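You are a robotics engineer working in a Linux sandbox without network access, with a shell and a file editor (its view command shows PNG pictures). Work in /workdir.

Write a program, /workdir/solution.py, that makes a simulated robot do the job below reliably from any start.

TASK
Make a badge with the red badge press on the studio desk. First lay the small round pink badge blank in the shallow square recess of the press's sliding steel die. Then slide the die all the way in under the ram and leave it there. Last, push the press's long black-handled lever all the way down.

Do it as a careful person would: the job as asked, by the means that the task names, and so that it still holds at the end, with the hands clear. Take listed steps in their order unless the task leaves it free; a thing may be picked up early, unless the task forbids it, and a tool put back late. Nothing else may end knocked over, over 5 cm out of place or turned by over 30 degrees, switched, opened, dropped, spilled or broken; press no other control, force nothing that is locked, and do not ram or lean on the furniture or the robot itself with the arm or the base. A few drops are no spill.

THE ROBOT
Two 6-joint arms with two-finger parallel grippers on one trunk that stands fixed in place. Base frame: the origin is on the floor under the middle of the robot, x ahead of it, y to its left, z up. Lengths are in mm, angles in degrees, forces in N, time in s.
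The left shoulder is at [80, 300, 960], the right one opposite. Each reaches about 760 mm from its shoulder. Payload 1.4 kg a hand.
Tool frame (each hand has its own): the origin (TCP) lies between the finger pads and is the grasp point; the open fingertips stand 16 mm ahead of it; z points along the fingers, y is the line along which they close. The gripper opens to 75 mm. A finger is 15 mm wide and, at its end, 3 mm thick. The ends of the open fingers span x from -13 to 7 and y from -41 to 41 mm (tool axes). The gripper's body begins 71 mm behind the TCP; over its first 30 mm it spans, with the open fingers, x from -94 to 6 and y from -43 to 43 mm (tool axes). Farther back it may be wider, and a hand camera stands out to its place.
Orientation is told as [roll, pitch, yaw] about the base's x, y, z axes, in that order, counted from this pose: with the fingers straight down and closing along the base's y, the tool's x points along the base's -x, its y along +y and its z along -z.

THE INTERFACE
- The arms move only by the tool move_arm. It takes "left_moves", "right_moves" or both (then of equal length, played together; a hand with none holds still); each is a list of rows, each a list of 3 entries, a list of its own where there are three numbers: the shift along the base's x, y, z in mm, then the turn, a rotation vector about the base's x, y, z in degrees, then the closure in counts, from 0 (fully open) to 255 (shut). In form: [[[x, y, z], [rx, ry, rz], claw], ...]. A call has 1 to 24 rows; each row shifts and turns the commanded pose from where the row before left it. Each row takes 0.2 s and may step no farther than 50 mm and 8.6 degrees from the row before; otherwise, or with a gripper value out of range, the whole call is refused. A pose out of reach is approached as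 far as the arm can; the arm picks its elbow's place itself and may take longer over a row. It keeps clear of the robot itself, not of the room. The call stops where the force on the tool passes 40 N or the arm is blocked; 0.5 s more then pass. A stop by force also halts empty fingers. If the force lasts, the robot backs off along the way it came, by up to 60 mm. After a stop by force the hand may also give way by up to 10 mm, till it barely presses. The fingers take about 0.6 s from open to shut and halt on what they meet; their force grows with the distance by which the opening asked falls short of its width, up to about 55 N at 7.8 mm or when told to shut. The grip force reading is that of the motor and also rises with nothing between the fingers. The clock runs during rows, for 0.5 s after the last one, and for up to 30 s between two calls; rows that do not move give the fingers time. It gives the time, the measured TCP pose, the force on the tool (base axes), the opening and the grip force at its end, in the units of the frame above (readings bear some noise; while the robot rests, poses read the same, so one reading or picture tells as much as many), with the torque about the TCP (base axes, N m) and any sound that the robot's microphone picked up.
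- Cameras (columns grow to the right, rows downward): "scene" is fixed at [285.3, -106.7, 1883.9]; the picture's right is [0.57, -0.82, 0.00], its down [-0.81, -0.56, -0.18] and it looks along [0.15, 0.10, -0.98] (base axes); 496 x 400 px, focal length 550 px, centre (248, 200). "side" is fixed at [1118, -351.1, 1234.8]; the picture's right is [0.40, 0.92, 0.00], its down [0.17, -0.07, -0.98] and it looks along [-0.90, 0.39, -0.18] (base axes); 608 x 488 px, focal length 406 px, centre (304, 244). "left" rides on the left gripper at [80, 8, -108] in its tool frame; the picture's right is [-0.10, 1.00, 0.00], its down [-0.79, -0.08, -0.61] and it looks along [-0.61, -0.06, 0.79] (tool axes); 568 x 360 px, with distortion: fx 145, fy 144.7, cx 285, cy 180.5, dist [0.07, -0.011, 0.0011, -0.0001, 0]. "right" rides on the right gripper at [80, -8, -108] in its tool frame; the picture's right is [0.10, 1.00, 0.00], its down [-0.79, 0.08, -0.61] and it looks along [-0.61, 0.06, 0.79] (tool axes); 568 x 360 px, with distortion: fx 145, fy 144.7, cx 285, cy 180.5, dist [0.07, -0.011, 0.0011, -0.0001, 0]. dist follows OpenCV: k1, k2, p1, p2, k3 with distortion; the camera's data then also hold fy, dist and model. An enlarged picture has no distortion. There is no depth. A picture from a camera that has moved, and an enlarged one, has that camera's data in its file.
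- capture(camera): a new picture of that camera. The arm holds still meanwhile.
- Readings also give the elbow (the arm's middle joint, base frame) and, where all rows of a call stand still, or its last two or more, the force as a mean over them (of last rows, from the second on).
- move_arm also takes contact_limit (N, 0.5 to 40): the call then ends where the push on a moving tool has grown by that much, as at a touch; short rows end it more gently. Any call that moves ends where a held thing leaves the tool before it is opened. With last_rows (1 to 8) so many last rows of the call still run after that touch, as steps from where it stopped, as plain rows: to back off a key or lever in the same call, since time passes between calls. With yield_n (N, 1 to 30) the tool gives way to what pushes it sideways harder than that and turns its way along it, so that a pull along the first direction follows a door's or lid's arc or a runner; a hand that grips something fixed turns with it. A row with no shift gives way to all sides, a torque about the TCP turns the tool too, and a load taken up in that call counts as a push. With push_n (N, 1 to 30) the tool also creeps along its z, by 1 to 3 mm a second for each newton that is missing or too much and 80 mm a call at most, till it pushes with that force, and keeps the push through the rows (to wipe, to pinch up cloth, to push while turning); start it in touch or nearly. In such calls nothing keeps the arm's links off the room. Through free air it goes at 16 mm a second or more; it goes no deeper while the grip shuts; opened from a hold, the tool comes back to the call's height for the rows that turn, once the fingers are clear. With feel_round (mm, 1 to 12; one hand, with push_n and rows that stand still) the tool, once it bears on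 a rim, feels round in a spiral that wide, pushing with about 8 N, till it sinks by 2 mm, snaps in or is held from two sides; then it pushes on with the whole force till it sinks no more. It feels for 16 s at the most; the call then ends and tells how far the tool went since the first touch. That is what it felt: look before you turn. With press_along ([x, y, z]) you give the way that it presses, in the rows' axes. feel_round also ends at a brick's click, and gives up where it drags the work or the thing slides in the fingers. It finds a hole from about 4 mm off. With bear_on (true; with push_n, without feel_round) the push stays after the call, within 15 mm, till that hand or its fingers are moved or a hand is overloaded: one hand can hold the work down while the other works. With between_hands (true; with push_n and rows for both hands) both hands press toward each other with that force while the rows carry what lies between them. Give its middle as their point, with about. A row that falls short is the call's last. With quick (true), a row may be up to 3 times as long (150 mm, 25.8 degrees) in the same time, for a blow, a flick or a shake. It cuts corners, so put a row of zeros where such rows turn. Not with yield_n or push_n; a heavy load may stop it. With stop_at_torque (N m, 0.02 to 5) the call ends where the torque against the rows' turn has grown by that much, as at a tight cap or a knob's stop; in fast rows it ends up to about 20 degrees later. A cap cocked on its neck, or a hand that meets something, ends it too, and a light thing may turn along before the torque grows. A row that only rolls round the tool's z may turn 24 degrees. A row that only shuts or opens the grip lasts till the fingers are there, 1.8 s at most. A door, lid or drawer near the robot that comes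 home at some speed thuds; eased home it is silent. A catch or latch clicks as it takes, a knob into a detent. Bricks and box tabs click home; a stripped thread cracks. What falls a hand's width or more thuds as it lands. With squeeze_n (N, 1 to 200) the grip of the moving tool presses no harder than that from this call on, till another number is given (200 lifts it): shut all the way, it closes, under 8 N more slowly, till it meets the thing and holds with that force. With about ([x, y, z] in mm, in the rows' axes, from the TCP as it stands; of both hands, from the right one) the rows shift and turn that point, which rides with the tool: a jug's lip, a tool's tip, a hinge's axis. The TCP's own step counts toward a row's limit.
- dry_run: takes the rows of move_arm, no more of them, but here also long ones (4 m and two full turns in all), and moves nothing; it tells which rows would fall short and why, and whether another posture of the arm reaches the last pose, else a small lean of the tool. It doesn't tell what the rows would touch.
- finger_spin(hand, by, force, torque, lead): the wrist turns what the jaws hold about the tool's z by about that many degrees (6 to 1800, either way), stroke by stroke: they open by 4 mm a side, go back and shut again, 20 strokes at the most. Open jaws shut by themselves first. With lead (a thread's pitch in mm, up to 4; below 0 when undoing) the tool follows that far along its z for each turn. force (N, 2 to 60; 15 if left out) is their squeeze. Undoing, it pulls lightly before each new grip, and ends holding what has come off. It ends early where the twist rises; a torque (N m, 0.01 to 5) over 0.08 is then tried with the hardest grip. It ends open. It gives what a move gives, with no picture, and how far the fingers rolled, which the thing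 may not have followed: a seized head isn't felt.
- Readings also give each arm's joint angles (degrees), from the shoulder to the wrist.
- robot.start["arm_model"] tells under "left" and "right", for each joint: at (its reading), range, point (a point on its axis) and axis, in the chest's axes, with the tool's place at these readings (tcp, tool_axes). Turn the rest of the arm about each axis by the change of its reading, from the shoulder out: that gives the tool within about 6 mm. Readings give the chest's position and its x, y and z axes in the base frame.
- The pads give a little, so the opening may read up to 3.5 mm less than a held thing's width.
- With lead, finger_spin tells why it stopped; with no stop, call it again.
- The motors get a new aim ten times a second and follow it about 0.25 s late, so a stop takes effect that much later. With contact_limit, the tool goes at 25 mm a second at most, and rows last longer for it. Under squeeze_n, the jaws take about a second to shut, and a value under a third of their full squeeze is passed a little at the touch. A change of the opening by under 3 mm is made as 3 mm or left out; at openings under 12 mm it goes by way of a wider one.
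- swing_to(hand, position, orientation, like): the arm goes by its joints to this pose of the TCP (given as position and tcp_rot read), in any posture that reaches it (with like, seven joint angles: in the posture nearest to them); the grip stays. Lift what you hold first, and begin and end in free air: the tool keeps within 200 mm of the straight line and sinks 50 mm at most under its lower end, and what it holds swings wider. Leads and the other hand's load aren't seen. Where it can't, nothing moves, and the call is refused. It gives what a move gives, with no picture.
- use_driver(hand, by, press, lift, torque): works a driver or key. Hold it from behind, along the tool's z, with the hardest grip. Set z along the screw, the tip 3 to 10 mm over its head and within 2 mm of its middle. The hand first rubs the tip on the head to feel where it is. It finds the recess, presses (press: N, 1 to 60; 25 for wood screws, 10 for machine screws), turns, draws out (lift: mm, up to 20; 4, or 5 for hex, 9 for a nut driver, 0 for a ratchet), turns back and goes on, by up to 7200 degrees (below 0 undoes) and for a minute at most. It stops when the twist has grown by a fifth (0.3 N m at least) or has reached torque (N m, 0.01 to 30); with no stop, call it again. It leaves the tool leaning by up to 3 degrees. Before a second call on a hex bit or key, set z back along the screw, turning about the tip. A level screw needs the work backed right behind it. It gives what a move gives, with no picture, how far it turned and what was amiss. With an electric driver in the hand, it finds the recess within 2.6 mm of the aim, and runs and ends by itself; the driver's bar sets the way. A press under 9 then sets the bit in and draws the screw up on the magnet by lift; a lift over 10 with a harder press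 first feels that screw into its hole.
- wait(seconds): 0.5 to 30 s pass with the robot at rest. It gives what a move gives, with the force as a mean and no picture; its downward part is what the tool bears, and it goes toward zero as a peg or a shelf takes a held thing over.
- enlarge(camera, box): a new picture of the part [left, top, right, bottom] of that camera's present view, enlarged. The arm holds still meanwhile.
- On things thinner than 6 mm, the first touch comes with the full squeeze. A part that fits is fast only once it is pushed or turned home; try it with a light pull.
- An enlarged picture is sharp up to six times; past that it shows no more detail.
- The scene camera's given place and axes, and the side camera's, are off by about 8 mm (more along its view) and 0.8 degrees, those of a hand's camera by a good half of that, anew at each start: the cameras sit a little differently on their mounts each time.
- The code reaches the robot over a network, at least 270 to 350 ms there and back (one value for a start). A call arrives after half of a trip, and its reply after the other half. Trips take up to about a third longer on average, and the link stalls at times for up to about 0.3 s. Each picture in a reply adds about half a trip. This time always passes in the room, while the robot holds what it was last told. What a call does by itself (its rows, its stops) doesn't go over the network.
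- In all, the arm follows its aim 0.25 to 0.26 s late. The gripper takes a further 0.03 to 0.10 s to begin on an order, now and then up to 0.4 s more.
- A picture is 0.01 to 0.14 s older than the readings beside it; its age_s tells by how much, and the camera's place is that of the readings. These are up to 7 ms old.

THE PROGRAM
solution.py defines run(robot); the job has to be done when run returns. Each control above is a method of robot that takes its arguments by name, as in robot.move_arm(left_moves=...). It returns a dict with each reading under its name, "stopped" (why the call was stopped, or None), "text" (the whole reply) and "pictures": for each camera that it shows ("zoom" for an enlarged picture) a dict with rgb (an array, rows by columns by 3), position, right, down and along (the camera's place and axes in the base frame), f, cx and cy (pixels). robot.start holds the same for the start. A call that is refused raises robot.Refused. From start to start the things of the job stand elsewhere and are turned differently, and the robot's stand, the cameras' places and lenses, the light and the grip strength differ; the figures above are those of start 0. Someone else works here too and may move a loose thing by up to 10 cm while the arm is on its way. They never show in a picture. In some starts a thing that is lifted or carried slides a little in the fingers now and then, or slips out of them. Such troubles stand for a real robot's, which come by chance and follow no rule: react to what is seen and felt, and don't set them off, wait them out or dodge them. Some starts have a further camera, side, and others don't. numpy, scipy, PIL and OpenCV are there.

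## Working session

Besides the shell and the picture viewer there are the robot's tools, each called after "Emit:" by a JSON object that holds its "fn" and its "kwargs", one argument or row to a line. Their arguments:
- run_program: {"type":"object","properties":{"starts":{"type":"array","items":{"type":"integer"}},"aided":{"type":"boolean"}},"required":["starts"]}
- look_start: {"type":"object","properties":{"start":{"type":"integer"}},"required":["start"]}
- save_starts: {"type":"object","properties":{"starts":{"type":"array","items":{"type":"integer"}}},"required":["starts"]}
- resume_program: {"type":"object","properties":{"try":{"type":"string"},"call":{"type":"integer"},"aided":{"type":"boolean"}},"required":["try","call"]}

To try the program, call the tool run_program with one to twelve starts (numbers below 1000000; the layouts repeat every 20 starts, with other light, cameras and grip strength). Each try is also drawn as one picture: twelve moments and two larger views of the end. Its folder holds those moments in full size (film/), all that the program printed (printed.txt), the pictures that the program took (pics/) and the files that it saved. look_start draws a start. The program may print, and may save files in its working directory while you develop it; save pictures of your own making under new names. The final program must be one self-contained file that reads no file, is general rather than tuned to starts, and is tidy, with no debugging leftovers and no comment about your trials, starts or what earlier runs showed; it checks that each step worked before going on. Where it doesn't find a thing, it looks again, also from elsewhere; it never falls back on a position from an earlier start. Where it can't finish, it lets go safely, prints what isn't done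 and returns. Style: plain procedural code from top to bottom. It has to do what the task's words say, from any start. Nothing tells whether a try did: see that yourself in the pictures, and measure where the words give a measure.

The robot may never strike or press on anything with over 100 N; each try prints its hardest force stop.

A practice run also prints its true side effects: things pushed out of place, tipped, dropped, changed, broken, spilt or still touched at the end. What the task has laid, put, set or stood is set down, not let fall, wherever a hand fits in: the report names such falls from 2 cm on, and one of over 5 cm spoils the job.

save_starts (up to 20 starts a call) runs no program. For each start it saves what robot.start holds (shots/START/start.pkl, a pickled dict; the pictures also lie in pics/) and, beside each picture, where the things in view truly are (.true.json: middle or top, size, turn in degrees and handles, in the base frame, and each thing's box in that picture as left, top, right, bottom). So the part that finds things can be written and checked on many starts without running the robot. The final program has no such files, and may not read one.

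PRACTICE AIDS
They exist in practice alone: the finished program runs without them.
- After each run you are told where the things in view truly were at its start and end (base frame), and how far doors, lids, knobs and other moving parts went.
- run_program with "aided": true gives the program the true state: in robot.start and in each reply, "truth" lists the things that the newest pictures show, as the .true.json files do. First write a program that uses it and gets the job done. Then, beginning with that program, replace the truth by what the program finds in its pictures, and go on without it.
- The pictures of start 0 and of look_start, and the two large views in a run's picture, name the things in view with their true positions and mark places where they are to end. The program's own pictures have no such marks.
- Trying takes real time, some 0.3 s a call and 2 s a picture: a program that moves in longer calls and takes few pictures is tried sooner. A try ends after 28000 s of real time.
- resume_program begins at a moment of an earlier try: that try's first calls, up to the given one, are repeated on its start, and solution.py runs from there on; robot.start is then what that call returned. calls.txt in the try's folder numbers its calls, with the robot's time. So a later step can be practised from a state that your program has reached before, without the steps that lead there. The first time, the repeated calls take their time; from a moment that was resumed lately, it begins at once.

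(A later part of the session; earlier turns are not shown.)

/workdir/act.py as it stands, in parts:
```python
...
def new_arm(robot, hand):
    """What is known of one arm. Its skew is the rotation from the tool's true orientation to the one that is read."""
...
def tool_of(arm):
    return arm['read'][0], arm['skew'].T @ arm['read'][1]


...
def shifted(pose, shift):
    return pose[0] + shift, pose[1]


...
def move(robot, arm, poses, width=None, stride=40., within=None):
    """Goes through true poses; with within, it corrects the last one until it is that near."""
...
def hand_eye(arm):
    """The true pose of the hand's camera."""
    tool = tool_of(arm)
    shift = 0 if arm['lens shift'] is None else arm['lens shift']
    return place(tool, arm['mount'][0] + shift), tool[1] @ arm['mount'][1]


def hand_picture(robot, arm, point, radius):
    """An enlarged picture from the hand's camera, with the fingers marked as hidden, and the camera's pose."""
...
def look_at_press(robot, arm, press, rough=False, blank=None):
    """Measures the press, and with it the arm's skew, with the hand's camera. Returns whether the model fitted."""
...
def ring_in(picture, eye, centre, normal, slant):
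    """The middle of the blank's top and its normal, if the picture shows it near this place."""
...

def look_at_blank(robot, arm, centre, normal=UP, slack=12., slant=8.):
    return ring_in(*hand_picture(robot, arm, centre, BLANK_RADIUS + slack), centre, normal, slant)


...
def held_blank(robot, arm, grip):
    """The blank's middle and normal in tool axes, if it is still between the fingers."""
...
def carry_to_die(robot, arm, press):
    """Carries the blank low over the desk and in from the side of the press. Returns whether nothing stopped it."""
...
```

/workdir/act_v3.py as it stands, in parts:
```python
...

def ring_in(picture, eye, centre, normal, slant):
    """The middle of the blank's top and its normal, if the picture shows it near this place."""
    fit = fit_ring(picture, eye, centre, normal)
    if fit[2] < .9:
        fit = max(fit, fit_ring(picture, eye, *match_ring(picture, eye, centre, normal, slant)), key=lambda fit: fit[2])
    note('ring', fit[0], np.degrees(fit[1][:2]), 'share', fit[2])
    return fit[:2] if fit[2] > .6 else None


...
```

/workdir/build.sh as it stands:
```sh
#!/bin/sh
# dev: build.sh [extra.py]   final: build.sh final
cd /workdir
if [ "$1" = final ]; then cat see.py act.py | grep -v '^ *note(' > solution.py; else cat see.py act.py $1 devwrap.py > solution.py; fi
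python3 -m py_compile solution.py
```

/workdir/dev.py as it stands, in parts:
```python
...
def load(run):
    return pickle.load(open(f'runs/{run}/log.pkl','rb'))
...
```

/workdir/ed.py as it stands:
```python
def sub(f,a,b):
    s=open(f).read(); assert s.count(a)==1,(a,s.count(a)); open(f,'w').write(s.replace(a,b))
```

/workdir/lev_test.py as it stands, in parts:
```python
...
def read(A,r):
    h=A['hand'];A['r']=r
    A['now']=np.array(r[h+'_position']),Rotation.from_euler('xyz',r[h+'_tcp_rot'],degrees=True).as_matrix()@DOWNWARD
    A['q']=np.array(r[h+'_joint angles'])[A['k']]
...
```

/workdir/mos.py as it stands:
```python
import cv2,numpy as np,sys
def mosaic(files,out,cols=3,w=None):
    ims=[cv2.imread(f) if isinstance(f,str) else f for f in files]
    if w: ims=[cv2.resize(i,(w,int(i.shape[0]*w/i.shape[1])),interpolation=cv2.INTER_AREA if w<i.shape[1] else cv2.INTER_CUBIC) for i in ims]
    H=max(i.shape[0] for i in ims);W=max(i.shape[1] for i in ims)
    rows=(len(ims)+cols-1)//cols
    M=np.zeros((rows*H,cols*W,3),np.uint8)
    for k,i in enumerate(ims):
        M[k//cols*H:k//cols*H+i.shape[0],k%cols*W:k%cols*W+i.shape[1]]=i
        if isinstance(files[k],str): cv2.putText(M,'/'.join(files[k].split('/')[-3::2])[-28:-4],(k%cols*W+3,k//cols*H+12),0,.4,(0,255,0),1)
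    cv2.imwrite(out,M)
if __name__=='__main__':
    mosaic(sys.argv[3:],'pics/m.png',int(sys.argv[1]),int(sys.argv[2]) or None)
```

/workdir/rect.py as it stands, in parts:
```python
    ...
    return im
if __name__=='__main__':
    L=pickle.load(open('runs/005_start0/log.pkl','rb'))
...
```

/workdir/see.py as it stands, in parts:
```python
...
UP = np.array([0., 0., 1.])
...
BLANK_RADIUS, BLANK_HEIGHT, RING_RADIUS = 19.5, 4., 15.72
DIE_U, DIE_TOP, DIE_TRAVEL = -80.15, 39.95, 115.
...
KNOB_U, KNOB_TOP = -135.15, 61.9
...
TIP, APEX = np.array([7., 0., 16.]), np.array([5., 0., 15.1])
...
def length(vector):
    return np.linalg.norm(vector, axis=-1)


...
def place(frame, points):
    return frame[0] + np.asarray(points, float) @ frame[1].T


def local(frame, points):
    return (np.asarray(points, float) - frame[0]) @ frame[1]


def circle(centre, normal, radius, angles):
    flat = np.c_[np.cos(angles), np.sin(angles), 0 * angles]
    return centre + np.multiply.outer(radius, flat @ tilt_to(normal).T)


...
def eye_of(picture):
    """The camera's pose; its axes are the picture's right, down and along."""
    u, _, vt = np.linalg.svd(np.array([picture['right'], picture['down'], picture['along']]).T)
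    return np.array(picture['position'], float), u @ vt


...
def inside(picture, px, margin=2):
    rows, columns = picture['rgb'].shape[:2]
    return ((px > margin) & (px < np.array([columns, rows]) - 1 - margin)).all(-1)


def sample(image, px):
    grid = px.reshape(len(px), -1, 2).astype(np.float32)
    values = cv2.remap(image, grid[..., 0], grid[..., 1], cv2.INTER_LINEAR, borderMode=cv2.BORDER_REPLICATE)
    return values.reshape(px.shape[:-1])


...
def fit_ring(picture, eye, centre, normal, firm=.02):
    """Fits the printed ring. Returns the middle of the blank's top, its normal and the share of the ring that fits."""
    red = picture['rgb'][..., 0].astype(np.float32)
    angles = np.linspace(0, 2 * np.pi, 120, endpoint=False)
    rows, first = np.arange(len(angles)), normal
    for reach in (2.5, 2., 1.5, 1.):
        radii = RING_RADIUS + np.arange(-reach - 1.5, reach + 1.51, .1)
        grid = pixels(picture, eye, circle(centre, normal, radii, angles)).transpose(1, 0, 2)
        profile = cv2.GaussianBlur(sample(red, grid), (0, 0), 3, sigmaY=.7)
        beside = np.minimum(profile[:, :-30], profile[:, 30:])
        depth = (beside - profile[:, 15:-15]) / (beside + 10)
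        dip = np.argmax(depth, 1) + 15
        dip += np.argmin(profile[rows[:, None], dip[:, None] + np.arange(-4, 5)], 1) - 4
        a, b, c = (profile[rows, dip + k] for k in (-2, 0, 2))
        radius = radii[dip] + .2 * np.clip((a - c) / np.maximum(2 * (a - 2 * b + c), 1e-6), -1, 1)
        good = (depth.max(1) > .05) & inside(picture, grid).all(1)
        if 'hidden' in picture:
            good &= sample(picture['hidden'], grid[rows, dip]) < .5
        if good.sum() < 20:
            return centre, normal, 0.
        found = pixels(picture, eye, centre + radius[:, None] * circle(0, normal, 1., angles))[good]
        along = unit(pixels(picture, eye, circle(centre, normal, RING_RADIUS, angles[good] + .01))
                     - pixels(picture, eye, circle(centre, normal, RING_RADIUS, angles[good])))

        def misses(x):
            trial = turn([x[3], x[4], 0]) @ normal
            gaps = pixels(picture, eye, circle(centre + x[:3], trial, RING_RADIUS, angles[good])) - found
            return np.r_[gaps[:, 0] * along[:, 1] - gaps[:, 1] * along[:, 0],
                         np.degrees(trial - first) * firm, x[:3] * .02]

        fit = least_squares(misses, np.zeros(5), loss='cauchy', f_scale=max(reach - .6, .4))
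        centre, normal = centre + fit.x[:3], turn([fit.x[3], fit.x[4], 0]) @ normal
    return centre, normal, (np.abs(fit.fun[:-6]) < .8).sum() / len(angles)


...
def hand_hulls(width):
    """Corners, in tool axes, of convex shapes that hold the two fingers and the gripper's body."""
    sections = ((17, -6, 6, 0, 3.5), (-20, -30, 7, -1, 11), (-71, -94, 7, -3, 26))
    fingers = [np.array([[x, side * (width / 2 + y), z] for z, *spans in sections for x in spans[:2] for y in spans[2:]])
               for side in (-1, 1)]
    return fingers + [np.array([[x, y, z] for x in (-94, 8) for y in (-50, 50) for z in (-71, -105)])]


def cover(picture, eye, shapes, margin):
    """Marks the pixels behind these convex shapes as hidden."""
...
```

```bash
cd /workdir && sed -n 420,701p act.py; cat devwrap.py; cat brief.py; cat lg.sh
```

```text
            merit = (3 * min(room_at_press(press, tool), 4) + min(room_at_clutter(press, tool), 20)
                     - abs(yaw - straight) / 10 - pitch / 4 - 2 * max(pitch + 4 - FLATTEST, 0)
                     - 12 * sum(abs(yaw - failed) < 15 for failed in arm['failed yaws']))
            choices += [(merit + 2 * margin, yaw, pitch, margin, tool) for margin in (8., 6., 4.)]
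    for _, yaw, pitch, margin, tool in sorted(choices, key=lambda choice: -choice[0]):
        if joint_angles(arm, tool, margin) is not None:
            note('turn', yaw - straight, 'pitch', pitch, 'margin', margin, 'room', room_at_press(press, tool), room_at_clutter(press, tool))
            return yaw, pitch
    raise RuntimeError('the blank lies out of reach')


def look_from_above(robot, arm, press, spot):
    """Takes the hand over a place in the press's frame and looks for the blank there."""
    near = abs(spot[0]) < 175 and abs(spot[1]) < 110
    yaw, pitch = grasp_turn(arm, press, place(press['frame'], spot))
    point = place(press['frame'], [spot[0], spot[1], 82 if near else 45]) - 15 * turn([0, 0, yaw])[:, 0]
    travel(robot, arm, press, with_tip_at(point, leaning(yaw, pitch)), OPENING)
    if near:
        look_at_press(robot, arm, press, rough=True)
    return look_at_blank(robot, arm, place(press['frame'], spot), slack=35., slant=24. if near else 8.)


def find_blank(robot, arm, press):
    """The blank's middle and normal as seen from close by; the arm steps aside if it hides the blank."""
    for aside in (None, None, (270, 340), None, (300, 150), (270, 340)):
        if aside is not None:
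            point = np.array([aside[0], aside[1] * arm['side'], press['frame'][0][2] + 155])
            travel(robot, arm, press, (point, leaning(bearing_to(arm, point), 20.)), 70)
            press.update(find_press(robot, [arm]))
        spot = blank_from_afar(robot, arm, press)
        if press['surveyed'] or survey(robot, arm, press):
            if arm['lens shift'] is None:
                calibrate_lens(robot, arm, press, spot)
            seen = None if spot is None else look_from_above(robot, arm, press, spot)
            if seen is not None:
                return seen
    raise RuntimeError('the blank was not found')


def held_blank(robot, arm, grip):
    """The blank's middle and normal in tool axes, if it is still between the fingers."""
    if arm['width'] < 30:
        return None
    picture, eye = hand_picture(robot, arm, place(tool_of(arm), grip[0]), BLANK_RADIUS + 8)
    tool = tool_of(arm)
    seen = ring_in(picture, eye, place(tool, grip[0]), tool[1] @ grip[1], 16.)
    if seen is None or length(local(tool, seen[0]) - TIP) > 15:
        return None
    note('held', local(tool, seen[0]) - TIP, np.degrees(seen[1][:2]), arm['width'])
    return local(tool, seen[0]), tool[1].T @ seen[1]


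def straddle(robot, arm, press, centre, normal):
    """Brings the open fingertips down on both sides of the blank, level with its underside.

    Returns where the blank then is in tool axes; None if it has gone or the hand does not get there."""
    askew = length(normal[:2]) > .12
    upright = normal if askew else UP
    yaw, pitch = grasp_turn(arm, press, centre, upright)
    axes, rotation = tilt_to(upright) @ turn([0, 0, yaw]), tilt_to(upright) @ leaning(yaw, pitch)
    reach = axes @ [2.5 / np.tan(np.radians(2 * pitch)), 0, BLANK_HEIGHT]
    move(robot, arm, [with_tip_at(centre - reach + 24 * upright, rotation)], OPENING, 15., within=8.)
    aim = aim_for(arm, with_tip_at(centre - reach + 7 * upright, rotation))
    for attempt in range(9):
        if not land(robot, arm, aim):
            break
        seen = look_at_blank(robot, arm, centre, normal)
        if seen is None or length(seen[0] - centre) > 20:
            return None
        centre, normal = seen
        if attempt == 0:
            trail = arm['aim'][0] - arm['read'][0]
            if not askew and not on_die(press, centre) and length(normal[:2]) < .06:
                centre, normal = straighten(arm, tilt_to(normal), centre), UP
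        error = (place(tool_of(arm), TIP) - (centre - reach)) @ axes
        slope = np.degrees(tool_of(arm)[1][:, 1] @ upright)
        note('grasp error', error, 'slope', slope, 'trail', arm['aim'][0] - arm['read'][0] - trail, 'elbow', arm['posture'][2])
        if max(abs(error[0]) / 1.6, abs(error[1]) / 3.5, error[2] / .95, abs(slope) / 1.3) < 1 + attempt / 7:
            return local(tool_of(arm), centre), tool_of(arm)[1].T @ upright
        goal = centre - reach + 6 * (abs(error[1]) > 7 and attempt < 3) * upright
        strain = arm['aim'][0] - arm['read'][0] - trail
        shift = goal - place(tool_of(arm), TIP) + np.clip(strain, -4, 4) - strain
        aim = nudged(arm, shift, -slope) if attempt else aim_for(arm, with_tip_at(goal, rotation))
    arm['failed yaws'].append(yaw)
    return None


def pick_up(robot, arm, press, centre, normal):
    """Takes the blank by its rim and lifts it a little. Returns where it is in tool axes, or None."""
    grip = straddle(robot, arm, press, centre, normal)
    if grip is None:
        return None
    set_fingers(robot, arm, 0, squeeze_n=15)
    note('closed', arm['width'])
    if arm['width'] > 30:
        move(robot, arm, [shifted(tool_of(arm), 16 * UP)], stride=8., within=7.)
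    return held_blank(robot, arm, (grip[0] * [1, 0, 1], grip[1]))


def let_go(robot, arm, press):
    """Lowers whatever the fingers hold onto what lies below, opens them and lifts the hand."""
    if arm['claw'] == 255 and arm['width'] > 30:
        tip = local(press['frame'], place(tool_of(arm), TIP))
        above = tip + circle(50 * UP, UP, np.array([0., 22.]), np.arange(8) * np.pi / 4).reshape(-1, 3)
        drop = min(first_hit(press_parts(press['slide']), spot, -UP[None])[0][0] for spot in above) - 50
        move(robot, arm, [shifted(tool_of(arm), -max(drop - 1, 0) * UP)], stride=8., within=3.)
    set_fingers(robot, arm, OPENING, squeeze_n=200)
    move(robot, arm, [shifted(tool_of(arm), 35 * UP)], stride=15.)


def carry_to_die(robot, arm, press):
    """Carries the blank low over the desk and in from the side of the press. Returns whether nothing stopped it."""
    frame, tool = press['frame'], tool_of(arm)
    u, v, _ = local(frame, place(tool, TIP))
    side = 1 if v > 0 else -1
    if abs(u) < 150 and abs(v) < 85:
        way = [[u, v, 56]]
    else:
        way = [[-125, 115 * side, 26], [-110, 88 * side, 42], [-100, 70 * side, 56]]
        if u < 0 and abs(v) < 85:
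            way.insert(0, [min(u, -190), 90 * side, 24])
    rotation = leaning(die_yaw(arm, press), np.degrees(np.arccos(-tool[1][2, 2])))
    over_die = with_tip_at(place(frame, [DIE_U + press['slide'] - 5, 0, 57]), rotation)
    return (move(robot, arm, [with_tip_at(place(frame, spot), tool[1]) for spot in way], stride=20., within=5.)
            and move(robot, arm, [over_die], stride=15.))


def set_in_recess(robot, arm, press, grip):
    """Lands the blank until it hangs just over the recess, and lets go. Returns whether it got that far."""
    going = carry_to_die(robot, arm, press)
    for attempt in range(24):
        grip = held_blank(robot, arm, grip) if going else None
        if grip is None or not look_at_press(robot, arm, press, blank=place(tool_of(arm), grip[0])):
            return False
        tool = tool_of(arm)
        error = off_recess(press, place(tool, grip[0]))[:2]
        gap = local(press['frame'], place(tool, TIP))[2] - DIE_TOP
        note('place error', error, 'gap', gap, 'slope', np.degrees(tool[1][2, 1]), 'elbow', arm['posture'][2])
        if np.abs(error).max() < .55 + .02 * attempt and gap < 4.2:
            set_fingers(robot, arm, OPENING)
            return True
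        shift = press['frame'][1] @ np.r_[-error, (2.6 if attempt else 4.) - gap]
        gain = 1. if attempt < 2 or length(shift) > 4 else .55
        going = land(robot, arm, nudged(arm, gain * shift, -np.degrees(tool[1][2, 1]) * (attempt < 2)))
    return False


def lay_blank(robot, arm, press):
    """Finds the blank and lays it in the recess, again and again until it is seen to lie there."""
    seen = find_blank(robot, arm, press)
    for _ in range(10):
        if seated(press, *seen):
            return
        grip, seen = pick_up(robot, arm, press, *seen), None
        laid = grip is not None and set_in_recess(robot, arm, press, grip)
        let_go(robot, arm, press)
        if laid and look_at_press(robot, arm, press):
            seen = look_at_blank(robot, arm, place(press['frame'], [RECESS_U + press['slide'], 0, DIE_TOP + 1]))
        seen = seen or find_blank(robot, arm, press)
    if not seated(press, *seen):
        raise RuntimeError('the blank does not come to lie in the recess')


# ---------------------------------------------------------------- the die and the lever

def knob_pose(arm, press, slide):
    """The tool's pose on the die's knob; a flat hand pushes best and stays clear of the press's head."""
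    point = place(press['frame'], [KNOB_U + slide + 3, 0, KNOB_TOP - 14])

    def pose_at(pitch):
        return with_tip_at(point, leaning(heading(press['frame'][1][:, 0]), pitch))

    far = length((point - arm['points'][0])[:2])
    pitch = least_pitch(arm, pose_at, max(30 + .14 * slide, min(far / 9, 54)), 64.)
    if pitch is None:
        raise RuntimeError('the knob is out of reach')
    return pose_at(pitch)


def slide_die(robot, arm, press):
    """Takes the die by its knob, pushes it against its stop and looks whether it stands there."""
    along = press['frame'][1][:, 0]
    for attempt in range(4):
        poses = [knob_pose(arm, press, slide) for slide in np.linspace(press['slide'], DIE_TRAVEL + 4, 7)]
        travel(robot, arm, press, shifted(poses[0], 32 * UP), 50)
        move(robot, arm, poses[:1], stride=10., within=3.)
        set_fingers(robot, arm, 0, squeeze_n=45)
        note('knob', arm['width'], local(press['frame'], place(tool_of(arm), TIP)))
        home = False
        if 9 < arm['width'] < 22:
            start = place(tool_of(arm), TIP)
            home = push_home(robot, arm, [(pose, pose[0], along) for pose in poses[1:]], 14., 16.)
            note('home', home)
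            press['slide'] = min(press['slide'] + (place(tool_of(arm), TIP) - start) @ along, DIE_TRAVEL)
            command(robot, arm, [pressing_aim(arm, arm['posture'], arm['read'][0], 2 * along)], stride=10.)
        set_fingers(robot, arm, 50, squeeze_n=200)
        move(robot, arm, [shifted(tool_of(arm), 40 * UP - 40 * along)], stride=15.)
        if not survey(robot, arm, press):
            raise RuntimeError('the die cannot be seen')
        seen_home, felt_home = press['slide'] > DIE_TRAVEL - .6, home and press['slide'] > DIE_TRAVEL - 8
        if (seen_home and felt_home) or (attempt > 0 and (seen_home or felt_home)):
            return
    raise RuntimeError('the die does not go all the way in')


def lever_station(arm, press, rise):
    """The tool's pose with the lever's handle between the fingers, the handle's place and its way down."""
    frame = press['frame']
    cosine, sine = np.cos(np.radians(rise)), np.sin(np.radians(rise))
    handle = place(frame, [PIVOT_U - LEVER_LENGTH * cosine, -28 * arm['side'], PIVOT_Z + LEVER_LENGTH * sine])

    def pose_at(pitch):
        rotation = leaning(heading(frame[1][:, 0]), pitch, 90 * arm['side'])
        return handle + (FORK_DEPTH - .35 * (rise - LEVER_DOWN)) * rotation[:, 2], rotation

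    pitch = least_pitch(arm, pose_at, 16 + .55 * rise, 100.)
    if pitch is None:
        raise RuntimeError('the lever is out of reach')
    return pose_at(pitch), handle, frame[1] @ [-sine, 0, -cosine]


def before_lever(arm, press):
    """The tool's pose with the open fingers a little short of the lever's handle."""
    fork = lever_station(arm, press, LEVER_UP)[0]
    return shifted(fork, -100 * fork[1][:, 2])


def push_lever(robot, arm, press):
    """Forks the lever's handle, pushes it down to its stop, eases it up again and draws the hand out."""
    axes = press['frame'][1]
    below = shifted(before_lever(arm, press), axes @ [-70, 0, -70])
    move(robot, arm, [shifted(tool_of(arm), axes @ [-40, 0, 80]), below], 72)
    for _ in range(3):
        move(robot, arm, [before_lever(arm, press)], within=5.)
        note('handle was', lever_station(arm, press, LEVER_UP)[1])
        look_at_press(robot, arm, press, rough=True)
        note('handle now', lever_station(arm, press, LEVER_UP)[1])
        stations = [lever_station(arm, press, rise) for rise in np.linspace(LEVER_UP, LEVER_DOWN, 10)[1:]]
        fork, before = lever_station(arm, press, LEVER_UP)[0], before_lever(arm, press)
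        move(robot, arm, [before, fork], stride=15., within=6.)
        set_fingers(robot, arm, 0, squeeze_n=6)
        note('fork', local(press['frame'], arm['read'][0]), arm['width'], 'pitch', np.degrees(np.arccos(-fork[1][2, 2])), 'elbow', arm['posture'][2])
        down, back = False, [fork]
        if 10 < arm['width'] < 36:
            set_fingers(robot, arm, 30, squeeze_n=200)
            down = push_home(robot, arm, stations, 25., 34.)
            note('down', down)
            back = [pose for pose, *_ in stations[::-1] if pose[0][2] > arm['read'][0][2]] + back
        command(robot, arm, [(pose[0], arm['skew'] @ pose[1]) for pose in back], 72, 12., squeeze_n=200)
        note('back', arm['read'][0] - fork[0])
        move(robot, arm, [before, below], stride=20.)
        if down:
            return
    raise RuntimeError('the lever does not go all the way down')


# ---------------------------------------------------------------- the job

def choose_arm(robot, arms, press):
    """Takes the arm that faces the press squarely, and draws the other one back if it is in the way."""
    middle, along = press['frame'][0], press['frame'][1][:, 0]
    arm, other = sorted(arms, key=lambda arm: -unit((middle - arm['points'][0]) * [1, 1, 0]) @ along)
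    if length(other['read'][0] - middle) < 480:
        move(robot, other, [shifted(tool_of(other), [-110, 170 * other['side'], 25])])
    return arm


def run(robot):
    steps = [(lay_blank, 'laying the blank in the recess'), (slide_die, 'sliding the die in'),
             (push_lever, 'pushing the lever down')]
    arms, arm = [new_arm(robot, hand) for hand in ('left', 'right')], None
    try:
        press = find_press(robot, arms)
        arm = choose_arm(robot, arms, press)
        while steps:
            steps[0][0](robot, arm, press)
            del steps[0]
        print('Done: the blank lies in the recess, the die is in and the lever has been all the way down.')
    except (RuntimeError, robot.Refused) as trouble:
        print('Not done: ' + ', '.join(name for _, name in steps) + f' ({trouble}).')
        if arm is not None:
            let_go(robot, arm, press)


# ---- development wrapper (not part of the final program)
import pickle, traceback
_LOG, _OUT = [], []
def _fmt(x):
    if isinstance(x, np.ndarray): return '[' + ' '.join('%.2f' % v for v in x.ravel()) + ']'
    if isinstance(x, (float, np.floating)): return '%.2f' % x
    return str(x)
def note(*a):
    if not _OUT: _OUT.append(open('out.txt', 'w'))
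    print('#%d' % (len(_LOG) - 1), *map(_fmt, a), file=_OUT[0], flush=True)
class _Spy:
    def __init__(s, robot): s._r = robot; s.start = robot.start; s.Refused = robot.Refused; _LOG.append(('start', {}, robot.start)); s.last = None
    def __getattr__(s, name):
        def call(**k):
            r = getattr(s._r, name)(**k); _LOG.append((name, k, r))
            extra = [x[:140] for x in r['text'].split('\n') if x.startswith(('stopped', 'heard')) or 'out of reach' in x]
            if extra: note('  !!', extra)
            t = {t['name']: t for t in r.get('truth') or []}
            if name == 'move_arm' and 'badge blank' in t:
                b = t['badge blank']; now = (b['centre'], b.get('tilt'), t.get('badge press die', {}).get('now'), t.get('badge press lever', {}).get('now'), t.get('badge press', {}).get('centre'))
                if now != s.last: note('  truth', r['clock'], *now)
                s.last = now
            return r
        return call
_run = run
def run(robot):
    try: _run(_Spy(robot))
    except Exception: note(traceback.format_exc()); print(traceback.format_exc()[-300:])
    finally: pickle.dump(_LOG, open('log.pkl', 'wb'))
import sys,re,glob
for run in sys.argv[1:]:
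  for d in sorted(glob.glob(f'runs/{run}*'),key=lambda d:(d.split('_')[0],int(d.split('start')[1]))):
    T=open(d+'/out.txt').read().split('\n');n=lambda k:sum(k in l for l in T)
    sh=[float(m[1]) for l in T for m in [re.search(r'press span \d+ share (\S+)',l)] if m]
    seats=[re.sub(r'.*seat ','',l) for l in T if ' seat ' in l]
    stops=[l for l in T if ' stop force' in l]
    print(d[5:],'tips',n(' tips '),'find',len(seats)-1,'grasp',n('grasp error'),'picks',n(' closed '),'place',n('place error'),'knob',n(' knob '),'fork',n(' fork '),'minshare',min(sh or [0]),'seat',seats[-1:] ,'F',stops[-1].split()[3:6:2] if stops else '', *[l[:110] for l in T if '!!' in l or 'Error' in l][:4],sep=' ')
#!/bin/sh
# compact log view: lg.sh run [from] [to]   (T=1 keeps the truth lines, S=1 the stations)
pat=" ring \| held \| P0 "; [ -z "$T" ] && pat="$pat\| truth "; [ -z "$S" ] && pat="$pat\| station "; [ -n "$A" ] && pat="NOTHING"
sed 's/\[[4-6][0-9][0-9].0, -*[0-9]*.0, 840.0\]//; s/left hand out of reach, approached as far as the arm can/OOR/; s/; the commanded pose is now the measured one//; s/\.0,/,/g; s/ press span / P/; s/ share//; s/\(\.[0-9]\)[0-9]\([] ]\)/\1\2/g' runs/$1/out.txt | grep -v "$pat" | awk -v a=${2:-0} -v b=${3:-9999} '{n=substr($1,2)+0; if(n>=a && n<=b) print}' | cut -c1-130
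```

```bash
cd /workdir && A=1 ./lg.sh 025_start17 36 47; cat show.py; python3 show.py runs/025_start17 2 38 41
```

```text
#36   truth 53.1 [605, -13, 803.0] 0 0.0 -0.0 
#37   truth 55.4 [574, -76, 805.0] 2 0.0 -0.0 
#38 ring [569.4 -78.2 810.5] [2.5 -3.4] 1.00
#38 held [-3.8 -0.3 -2.9] [2.5 -3.4] 37.40
#39 P0 0.9 slide 0.1 shift [-2.4 -0.7 1.0] turn [1.9 2.6 -0.5]
#39 place error [-1.1 2.0] gap 17.6 slope 0.7 elbow 46.50
#40   truth 59.8 [566, -86, 790.0] 2 0.0 -0.0 
#41 ring [560.6 -79.1 798.3] [0.4 -2.1] 0.61
#41 held [0.5 -0.9 -9.7] [0.4 -2.1] 37.40
#42 P0 0.8 slide -0.0 shift [-0.4 3.4 0.1] turn [0.1 0.0 0.3]
#42 place error [-6.9 -8.2] gap 2.9 slope 0.0 elbow 46.70
#43   truth 64.7 [578, -83, 791.0] 0 0.0 -0.0 
#44 ring [576.3 -82.9 797.0] [-0.3 0.4] 1.00
#44 held [-3.7 -0.3 -2.9] [-0.3 0.4] 37.40
#45 P0 0.9 slide -0.1 shift [0.0 -0.0 0.2] turn [-0.2 0.0 -0.2]
#45 place error [6.9 -0.1] gap 3.4 slope 0.2 elbow 46.20
#46   truth 68.9 [570, -78, 790.0] 1 0.0 -0.0 
#47 ring [568.9 -77.8 795.7] [0.7 -1.0] 0.90
#47 held [-3.6 -0.3 -3.1] [0.7 -1.0] 37.40
import pickle,cv2,sys
from mos import mosaic
L=pickle.load(open(sys.argv[1]+'/log.pkl','rb'))
ims=[]
for i in map(int,sys.argv[3:]):
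    im=list(L[i][2]['pictures'].values())[0]['rgb'][...,::-1].copy()
    if im.shape[0]>360: im=cv2.resize(im,(int(im.shape[1]*360/im.shape[0]),360),interpolation=cv2.INTER_AREA)
    elif L[i][1]['camera'] in('left','right'): im=im[::-1,::-1].copy()
    cv2.putText(im,str(i),(3,14),0,.5,(0,255,0),1);ims.append(im)
mosaic(ims,'pics/m.png',int(sys.argv[2]))
```

View /workdir/pics/m.png

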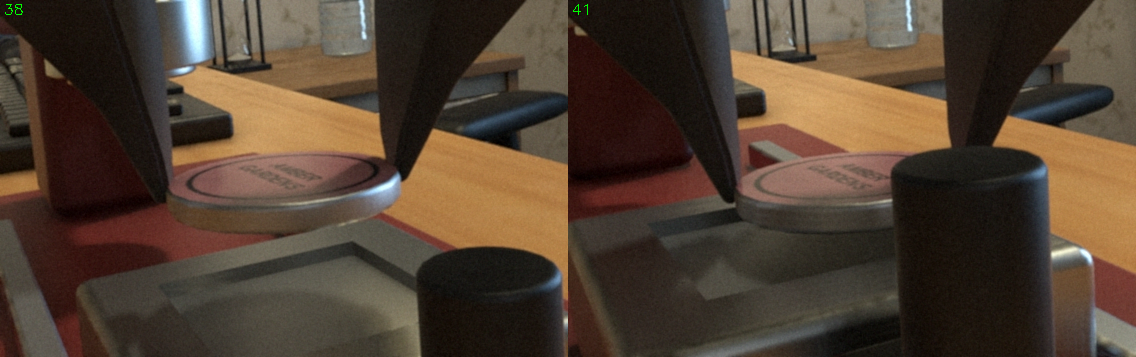

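```bash
cd /workdir && cat > t30.py <<'EOF'
import pickle,re,glob,sys
import numpy as np
src=open('see.py').read()+open('act.py').read()
def note(*a): pass
exec(src)
for d in sorted(glob.glob('runs/02[345]_*')):
    L=pickle.load(open(d+'/log.pkl','rb')); T=open(d+'/out.txt').read().split('\n')
    class R: start=L[0][2]
    arm=new_arm(R,'left')
    sh=[l for l in T if ' lens ' in l][-1]
    arm['lens shift']=np.array([float(x) for x in re.search(r'\[(.*?)\]',sh)[1].split()])[:3]
    grip=None; out=[]
    for l in T:
        if ' held ' not in l: continue
        i=int(l.split()[0][1:]); held=np.array([float(x) for x in re.search(r'\[(.*?)\]',l)[1].split()])
        pic=dict(L[i][2]['pictures']['zoom'])
        pos,axes=eye_of(pic); rot=axes@arm['mount'][1].T
        arm['read']=pos-rot@arm['mount'][0],rot; arm['width']=37.4
        cover(pic,hand_eye(arm),[place(tool_of(arm),h) for h in hand_hulls(37.4)],int(pic['f']/145))
        tool=tool_of(arm); eye=hand_eye(arm)
        if grip is None:
            c,n=ring_in(pic,eye,place(tool,held+TIP),UP,16.); grip=local(tool,c),tool[1].T@n; continue
        c,n,s=fit_ring(pic,eye,place(tool,grip[0]),tool[1]@grip[1])
        out.append('%.2f/%.1f'%(s,length(c-place(tool,grip[0]))))
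        if s>.9: grip=local(tool,c),tool[1].T@n
    print(d,*out)
EOF
python3 t30.py
```

```text
Traceback (most recent call last):
  File "/workdir/t30.py", line 15, in <module>
    i=int(l.split()[0][1:]); held=np.array([float(x) for x in re.search(r'\[(.*?)\]',l)[1].split()])
                                            ~~~~~^^^
ValueError: could not convert string to float: "'stopped"
```

```bash
cd /workdir && sed -i "s/if ' held ' not in l: continue/if ' held [' not in l: continue/" t30.py && python3 t30.py; grep -h '!!' runs/02[345]_*/out.txt | cut -c1-200
```

```text
runs/023_start11 1.00/0.7 1.00/0.1 1.00/0.0 1.00/0.0
runs/023_start2 1.00/0.1 1.00/0.0 1.00/0.0 1.00/0.4 1.00/0.0 1.00/0.0 1.00/0.0
runs/023_start8 1.00/0.1 0.90/0.2 1.00/0.0 1.00/0.0 1.00/0.0 1.00/0.1 1.00/0.0 1.00/0.0 1.00/0.0
runs/024_start1 1.00/0.0 1.00/0.0 1.00/0.0 1.00/0.0 1.00/0.0 1.00/0.0 1.00/0.0 1.00/0.0 1.00/0.0
runs/024_start2 1.00/0.0 1.00/0.3 1.00/0.0 1.00/0.0 1.00/0.0 1.00/0.0
runs/024_start3 1.00/1.3 1.00/0.0 1.00/0.0
runs/024_start4 1.00/0.0 0.82/0.0 1.00/0.0 1.00/0.0 1.00/0.0
runs/025_start13 1.00/0.3 1.00/0.2 1.00/0.1 1.00/0.1 1.00/0.0 1.00/0.1 1.00/0.1
runs/025_start14 1.00/0.6 1.00/0.1 1.00/0.1 1.00/0.0
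runs/025_start15 1.00/0.1 1.00/0.1 1.00/0.0 1.00/0.0
runs/025_start16 1.00/0.4 1.00/0.0 1.00/0.7 1.00/0.1 1.00/0.0 1.00/0.1 1.00/0.1 1.00/0.0
runs/025_start17 1.00/0.3 0.60/8.0 1.00/0.1 0.90/0.1 1.00/0.1 1.00/0.1 0.98/0.1 0.98/0.0 1.00/0.1 1.00/0.1
runs/025_start18 1.00/0.1 0.78/0.4 1.00/0.0 1.00/0.1 1.00/0.1
runs/025_start19 1.00/0.1 1.00/0.0 1.00/0.0
runs/025_start9 1.00/0.0 0.92/0.1 1.00/0.0 1.00/0.9 1.00/0.3 1.00/0.2
#61   !! ['stopped in row 3 (left hand): the held thing left the tool; the commanded pose is now the measured one']
#77   !! ['stopped in row 3 (left hand): the held thing left the tool; the commanded pose is now the measured one']
#130   !! ['stopped in row 4 (left hand): the held thing left the tool; the commanded pose is now the measured one']
#76   !! ["left hand out of reach, approached as far as the arm can: row 1 (row 1: the arm can't take that pose from this posture; short by 0.0 mm and "]
```

```bash
cd /workdir && cp see.py see_v4.py && cp act.py act_v4.py && cat > replay.py <<'EOF'
import pickle,sys,re
import numpy as np
src=open('see.py').read()+open('act.py').read()
def _fmt(x):
    if isinstance(x, np.ndarray): return '[' + ' '.join('%.2f' % v for v in x.ravel()) + ']'
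    if isinstance(x, (float, np.floating)): return '%.2f' % x
    return str(x)
class End(Exception): pass
class R:
    class Refused(Exception): pass
    def __init__(s,L): s.L=L; s.i=0; s.start=L[0][2]
    def __getattr__(s,name):
        def call(**k):
            s.i+=1
            if s.i>=len(s.L) or s.L[s.i][0]!=name: raise End(f'diverged at {s.i} {name}')
            return s.L[s.i][2]
        return call
def replay(d,pat,until=9999,extra=''):
    r=R(pickle.load(open(d+'/log.pkl','rb')))
    def note(*a):
        if r.i>until: raise End('until')
        if re.search(pat,str(a[0])): print('#%d'%r.i,*map(_fmt,a))
    g={'note':note}; exec(src+extra,g)
    try: g['run'](r)
    except End as e: print(e)
if __name__=='__main__':
    replay('runs/'+sys.argv[1],sys.argv[2],int(sys.argv[3]) if len(sys.argv)>3 else 9999)
EOF
python3 - <<'EOF'
from ed import sub
sub('see.py','''        good = (depth.max(1) > .05) & inside(picture, grid).all(1)
        if 'hidden' in picture:
            good &= sample(picture['hidden'], grid[rows, dip]) < .5
''','''        shown = inside(picture, grid).all(1)
        if 'hidden' in picture:
            shown &= sample(picture['hidden'], grid[rows, dip]) < .5
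        good = shown & (depth.max(1) > .05)
''')
sub('see.py','''(np.abs(fit.fun[:-6]) < .8).sum() / len(angles)''','''(np.abs(fit.fun[:-6]) < .8).sum() / max(shown.sum(), 70)''')
sub('see.py','''Returns the middle of the blank's top, its normal and the share of the ring that fits."""''','''Returns the middle of the blank's top, its normal and the share in view that fits."""''')
sub('act.py','''def look_at_blank(robot, arm, centre, normal=UP, slack=12., slant=8.):
    return ring_in(*hand_picture(robot, arm, centre, BLANK_RADIUS + slack), centre, normal, slant)
''','''def look_at_blank(robot, arm, centre, normal=UP, slack=12., slant=8.):
    return ring_in(*hand_picture(robot, arm, centre, BLANK_RADIUS + slack), centre, normal, slant)
''')
sub('act.py','''def held_blank(robot, arm, grip):''','''def held_blank(robot, arm, press, grip):''')
sub('act.py','''    tool = tool_of(arm)
    seen = ring_in(picture, eye, place(tool, grip[0]), tool[1] @ grip[1], 16.)
''','''    knob = [circle([KNOB_U + press['slide'], 0, z], UP, 10.5, np.arange(12) * np.pi / 6) for z in (DIE_TOP, KNOB_TOP + 1)]
    cover(picture, eye, [place(press['frame'], np.vstack(knob))], 1)
    tool = tool_of(arm)
    seen = ring_in(picture, eye, place(tool, grip[0]), tool[1] @ grip[1], 16.)
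''')
sub('act.py','held_blank(robot, arm, (grip[0]','held_blank(robot, arm, press, (grip[0]')
sub('act.py','grip = held_blank(robot, arm, grip)','grip = held_blank(robot, arm, press, grip)')
EOF
python3 replay.py 025_start17 'ring|held|place' 48; python3 replay.py 025_start18 'ring|held|place' 60
```

```text
diverged at 12 move_arm
diverged at 12 move_arm
```

```bash
cd /workdir && diff act_v3.py act_v4.py; diff see_v3.py see_v4.py
```

```text
126c126
< def aim_for(arm, pose, gain=1.):
---
> def aim_for(arm, pose):
128,129c128,136
<     spin = turn(gain * twist(arm['skew'] @ pose[1] @ arm['read'][1].T))
<     return arm['aim'][0] + gain * (pose[0] - arm['read'][0]), spin @ arm['aim'][1]
---
>     return arm['aim'][0] + pose[0] - arm['read'][0], pose[1] @ tool_of(arm)[1].T @ arm['aim'][1]
> 
> 
> def nudged(arm, shift, slope=0.):
>     """The command changed by the least turn of the joints that shifts the fingertips and slopes the line between them."""
>     tool, points, axes = chain(arm, arm['posture'])
>     jacobian = np.c_[np.radians(np.cross(axes, place(tool, TIP) - points)), np.cross(axes, tool[1][:, 1]) @ UP].T
>     after = chain(arm, arm['posture'] + np.linalg.pinv(jacobian) @ np.r_[shift, slope])[0]
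>     return arm['aim'][0] + after[0] - tool[0], after[1] @ tool[1].T @ arm['aim'][1]
149,150c156,157
<     way = [(aim[0] + share * shift, turn(share * spin) @ aim[1]) for share in (1, 1, 2 / 3, 1 / 3, 0, 0, 0)]
<     return command(robot, arm, [shifted(arm['aim'], 10 * UP)] + way, stride=25.)
---
>     way = [(aim[0] + share * shift, turn(share * spin) @ aim[1]) for share in (1, 1, 1, .8, .6, .4, .2, 0, 0, 0)]
>     return command(robot, arm, [shifted(arm['aim'], 14 * UP)] + way)
187c194
<         if not went or behind < -3 * slack:
---
>         if not went or behind < -1.5 * slack:
190c197
<     while stalls < 3 and force < most and behind > -1.5 * slack:
---
>     while (stalls < 3 or force < most / 2) and force < most and behind > -slack:
192,193c199,201
<         if not command(robot, arm, [pressing_aim(arm, angles, point, force * way)] * 3, stride=10.):
<             return abs(before) < slack / 2
---
>         angles = joint_angles(arm, shifted(pose, max(4 - behind, 0) * way), 0.)
>         if angles is None or not command(robot, arm, [pressing_aim(arm, angles, point, force * way)] * 3, stride=10.):
>             return stalls > 0
195c203
<         stalls = stalls + 1 if before - behind < 2 and behind < slack else 0
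---
>         stalls = stalls + 1 if before - behind < slack / 12 and behind < slack else 0
197c205
<     return stalls == 3
---
>     return stalls >= 3
233c241
<     arm['skew'] = arm['skew'] @ rotation
---
>     arm['skew'] = turn(twist(arm['skew'] @ rotation))
305c313
< def calibrate_lens(robot, arm, press):
---
> def calibrate_lens(robot, arm, press, blank):
307,309c315,322
<     spots = np.array([[-240, 130, 28], [-175, 140, 28], [-100, 150, 28], [-220, 180, 22], [-140, -130, 28]])
<     points = place(press['frame'], spots * [1, arm['side'], 1])
<     for point in sorted(points, key=lambda point: abs(length(point - arm['points'][0]) - 480)):
---
>     spots = np.array([[u, v * arm['side'], 28] for u in (-240, -205, -170, -135, -100) for v in (125, 160)]
>                      + [[-170, -110 * arm['side'], 28]])
>     points = place(press['frame'], spots)
>     ranks = np.abs(length(points - arm['points'][0]) - 480)
>     if blank is not None:
>         backdrops = points + 40 * unit(points - arm['points'][0])
>         ranks += 1000 * (length(backdrops - place(press['frame'], blank)) < 70)
>     for point in points[np.argsort(ranks)]:
439c452
<                 calibrate_lens(robot, arm, press)
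---
>                 calibrate_lens(robot, arm, press, spot)
486,488c499,502
<         goal = with_tip_at(centre - reach + 6 * (abs(error[1]) > 7 and attempt < 3) * upright, rotation)
<         aim = aim_for(arm, goal)
<         aim = goal[0] + trail + np.clip(aim[0] - goal[0] - trail, -4, 4), aim[1]
---
>         goal = centre - reach + 6 * (abs(error[1]) > 7 and attempt < 3) * upright
>         strain = arm['aim'][0] - arm['read'][0] - trail
>         shift = goal - place(tool_of(arm), TIP) + np.clip(strain, -4, 4) - strain
>         aim = nudged(arm, shift, -slope) if attempt else aim_for(arm, with_tip_at(goal, rotation))
516c530
< def carry_to_die(robot, arm, press, rotation):
---
> def carry_to_die(robot, arm, press):
526a541
>     rotation = leaning(die_yaw(arm, press), np.degrees(np.arccos(-tool[1][2, 2])))
534,535c549
<     rotation = leaning(die_yaw(arm, press), np.degrees(np.arccos(-tool_of(arm)[1][2, 2])))
<     going = carry_to_die(robot, arm, press, rotation)
---
>     going = carry_to_die(robot, arm, press)
544c558
<         if np.abs(error).max() < .55 + .02 * attempt and gap < 4:
---
>         if np.abs(error).max() < .55 + .02 * attempt and gap < 4.2:
547,549c561,563
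<         spot = place(press['frame'], [RECESS_U + press['slide'], 0, DIE_TOP + (2.3 if attempt else 4.)])
<         goal = spot - rotation @ grip[0] * [1, 1, 0] - rotation @ TIP * UP, rotation
<         going = land(robot, arm, aim_for(arm, goal, 1. if attempt < 2 or length(error) > 2.5 else .6))
---
>         shift = press['frame'][1] @ np.r_[-error, (2.6 if attempt else 4.) - gap]
>         gain = 1. if attempt < 2 or length(shift) > 4 else .55
>         going = land(robot, arm, nudged(arm, gain * shift, -np.degrees(tool[1][2, 1]) * (attempt < 2)))
572,573c586,587
<     """The tool's pose on the die's knob; the farther in, the flatter the hand, to stay clear of the press's head."""
<     frame = press['frame']
---
>     """The tool's pose on the die's knob; a flat hand pushes best and stays clear of the press's head."""
>     point = place(press['frame'], [KNOB_U + slide + 3, 0, KNOB_TOP - 14])
576c590
<         return with_tip_at(place(frame, [KNOB_U + slide + 3, 0, KNOB_TOP - 14]), leaning(heading(frame[1][:, 0]), pitch))
---
>         return with_tip_at(point, leaning(heading(press['frame'][1][:, 0]), pitch))
578c592,593
<     pitch = least_pitch(arm, pose_at, 30 + .14 * slide, 64.)
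---
>     far = length((point - arm['points'][0])[:2])
>     pitch = least_pitch(arm, pose_at, max(30 + .14 * slide, min(far / 9, 54)), 64.)
587,588c602,603
<     for _ in range(3):
<         poses = [knob_pose(arm, press, slide) for slide in np.linspace(press['slide'], DIE_TRAVEL, 7)]
---
>     for attempt in range(4):
>         poses = [knob_pose(arm, press, slide) for slide in np.linspace(press['slide'], DIE_TRAVEL + 4, 7)]
591c606
<         set_fingers(robot, arm, 0, squeeze_n=15)
---
>         set_fingers(robot, arm, 0, squeeze_n=45)
592a608
>         home = False
595c611,612
<             push_home(robot, arm, [(pose, pose[0], along) for pose in poses[1:]], 10., 14.)
---
>             home = push_home(robot, arm, [(pose, pose[0], along) for pose in poses[1:]], 14., 16.)
>             note('home', home)
602c619,620
<         if press['slide'] > DIE_TRAVEL - 1.5:
---
>         seen_home, felt_home = press['slide'] > DIE_TRAVEL - .6, home and press['slide'] > DIE_TRAVEL - 8
>         if (seen_home and felt_home) or (attempt > 0 and (seen_home or felt_home)):
647c665
<             down = push_home(robot, arm, stations, 12., 34.)
---
>             down = push_home(robot, arm, stations, 25., 34.)
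29,30c29,30
< # A turn of the joints that takes the hand a little up and forward.
< DETOUR = np.array([1., -1.5, -1.5, -1.5, 0., 0.])
---
> # A turn of the joints that takes the hand a little up, and is wider than the play that their friction leaves.
> DETOUR = np.array([1., -3.5, 2.5, -2., 0., 0.])
223a224,225
>     if reach > 6:
>         red = 120 * red / (light + 25)
```

```bash
cd /workdir && cat > t31.py <<'EOF'
import sys
from replay import replay
s=open('act_v3.py').read()
old=s[s.index('def calibrate_lens'):s.index('def ring_in')].replace('arm, press):','arm, press, blank):')
replay('runs/'+sys.argv[1],sys.argv[2],int(sys.argv[3]),'\n'+old)
EOF
python3 t31.py 025_start17 'ring|held|place' 48; python3 t31.py 025_start18 'ring|held|place' 60
```

```text
#25 ring [610.54 114.58 751.26] [-2.33 2.08] share 1.00
#28 ring [609.60 118.08 750.26] [-2.24 2.03] share 1.00
#30 ring [608.75 118.69 750.51] [0.14 0.05] share 0.99
#34 ring [606.89 119.00 767.16] [0.36 0.06] share 1.00
#34 held [-3.65 -0.33 -3.19] [0.36 0.06] 37.40
#38 ring [569.49 -78.23 810.58] [2.53 -3.45] share 1.00
#38 held [-3.80 -0.36 -2.93] [2.53 -3.45] 37.40
#39 place error [-1.11 2.01] gap 17.68 slope 0.72 elbow 46.50
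#41 ring [564.73 -86.37 796.31] [0.58 -1.46] share 0.99
#41 held [-4.02 -0.33 -2.58] [0.58 -1.46] 37.40
#42 place error [1.06 -10.59] gap 2.97 slope 0.08 elbow 46.70
#44 ring [576.30 -82.92 797.08] [-0.34 0.45] share 1.00
#44 held [-3.77 -0.37 -2.97] [-0.34 0.45] 37.40
#45 place error [6.99 -0.11] gap 3.40 slope 0.29 elbow 46.20
#47 ring [569.02 -77.94 795.73] [0.72 -1.08] share 1.00
#47 held [-3.73 -0.34 -3.04] [0.72 -1.08] 37.40
#48 place error [-1.82 -1.91] gap 2.36 slope -0.27 elbow 47.90
until
#39 ring [596.97 121.34 747.08] [-2.23 0.86] share 1.00
#42 ring [596.11 124.13 745.88] [-2.20 0.92] share 1.00
#44 ring [595.61 124.59 745.73] [0.01 0.04] share 1.00
#48 ring [595.67 123.72 764.77] [-0.12 0.29] share 1.00
#48 held [-3.99 -0.11 -3.23] [-0.12 0.29] 36.80
#52 ring [569.42 -71.77 804.15] [1.43 -2.73] share 1.00
#52 held [-4.01 -0.10 -3.17] [1.43 -2.73] 36.80
#53 place error [-6.00 3.29] gap 14.70 slope 1.48 elbow 49.90
#55 ring [570.36 -82.50 793.74] [0.16 -0.20] share 0.99
#55 held [-3.97 -0.08 -3.23] [0.16 -0.20] 36.80
#56 place error [2.60 -7.56] gap 3.69 slope 0.07 elbow 46.80
#58 ring [572.09 -77.03 798.63] [-0.20 -0.08] share 1.00
#58 held [-3.97 -0.09 -3.23] [-0.20 -0.08] 36.80
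#59 place error [-0.00 -2.19] gap 8.79 slope 0.06 elbow 48.60
until
```

```bash
cd /workdir && python3 - <<'EOF'
from ed import sub
sub('act.py','''    going = carry_to_die(robot, arm, press)
    for attempt in range(24):
        grip = held_blank(robot, arm, press, grip) if going else None
        if grip is None or not look_at_press(robot, arm, press, blank=place(tool_of(arm), grip[0])):
            return False
        tool = tool_of(arm)
''','''    going, unclear = carry_to_die(robot, arm, press), 0
    for attempt in range(24):
        if not going or arm['width'] < 30 or unclear > 2:
            break
        held = held_blank(robot, arm, press, grip)
        if held is None or not look_at_press(robot, arm, press, blank=place(tool_of(arm), held[0])):
            going, unclear = move(robot, arm, [shifted(tool_of(arm), 10 * UP)], stride=10.), unclear + 1
            continue
        tool, grip = tool_of(arm), held
''')
EOF
./build.sh && echo ok
```

```text
ok
```

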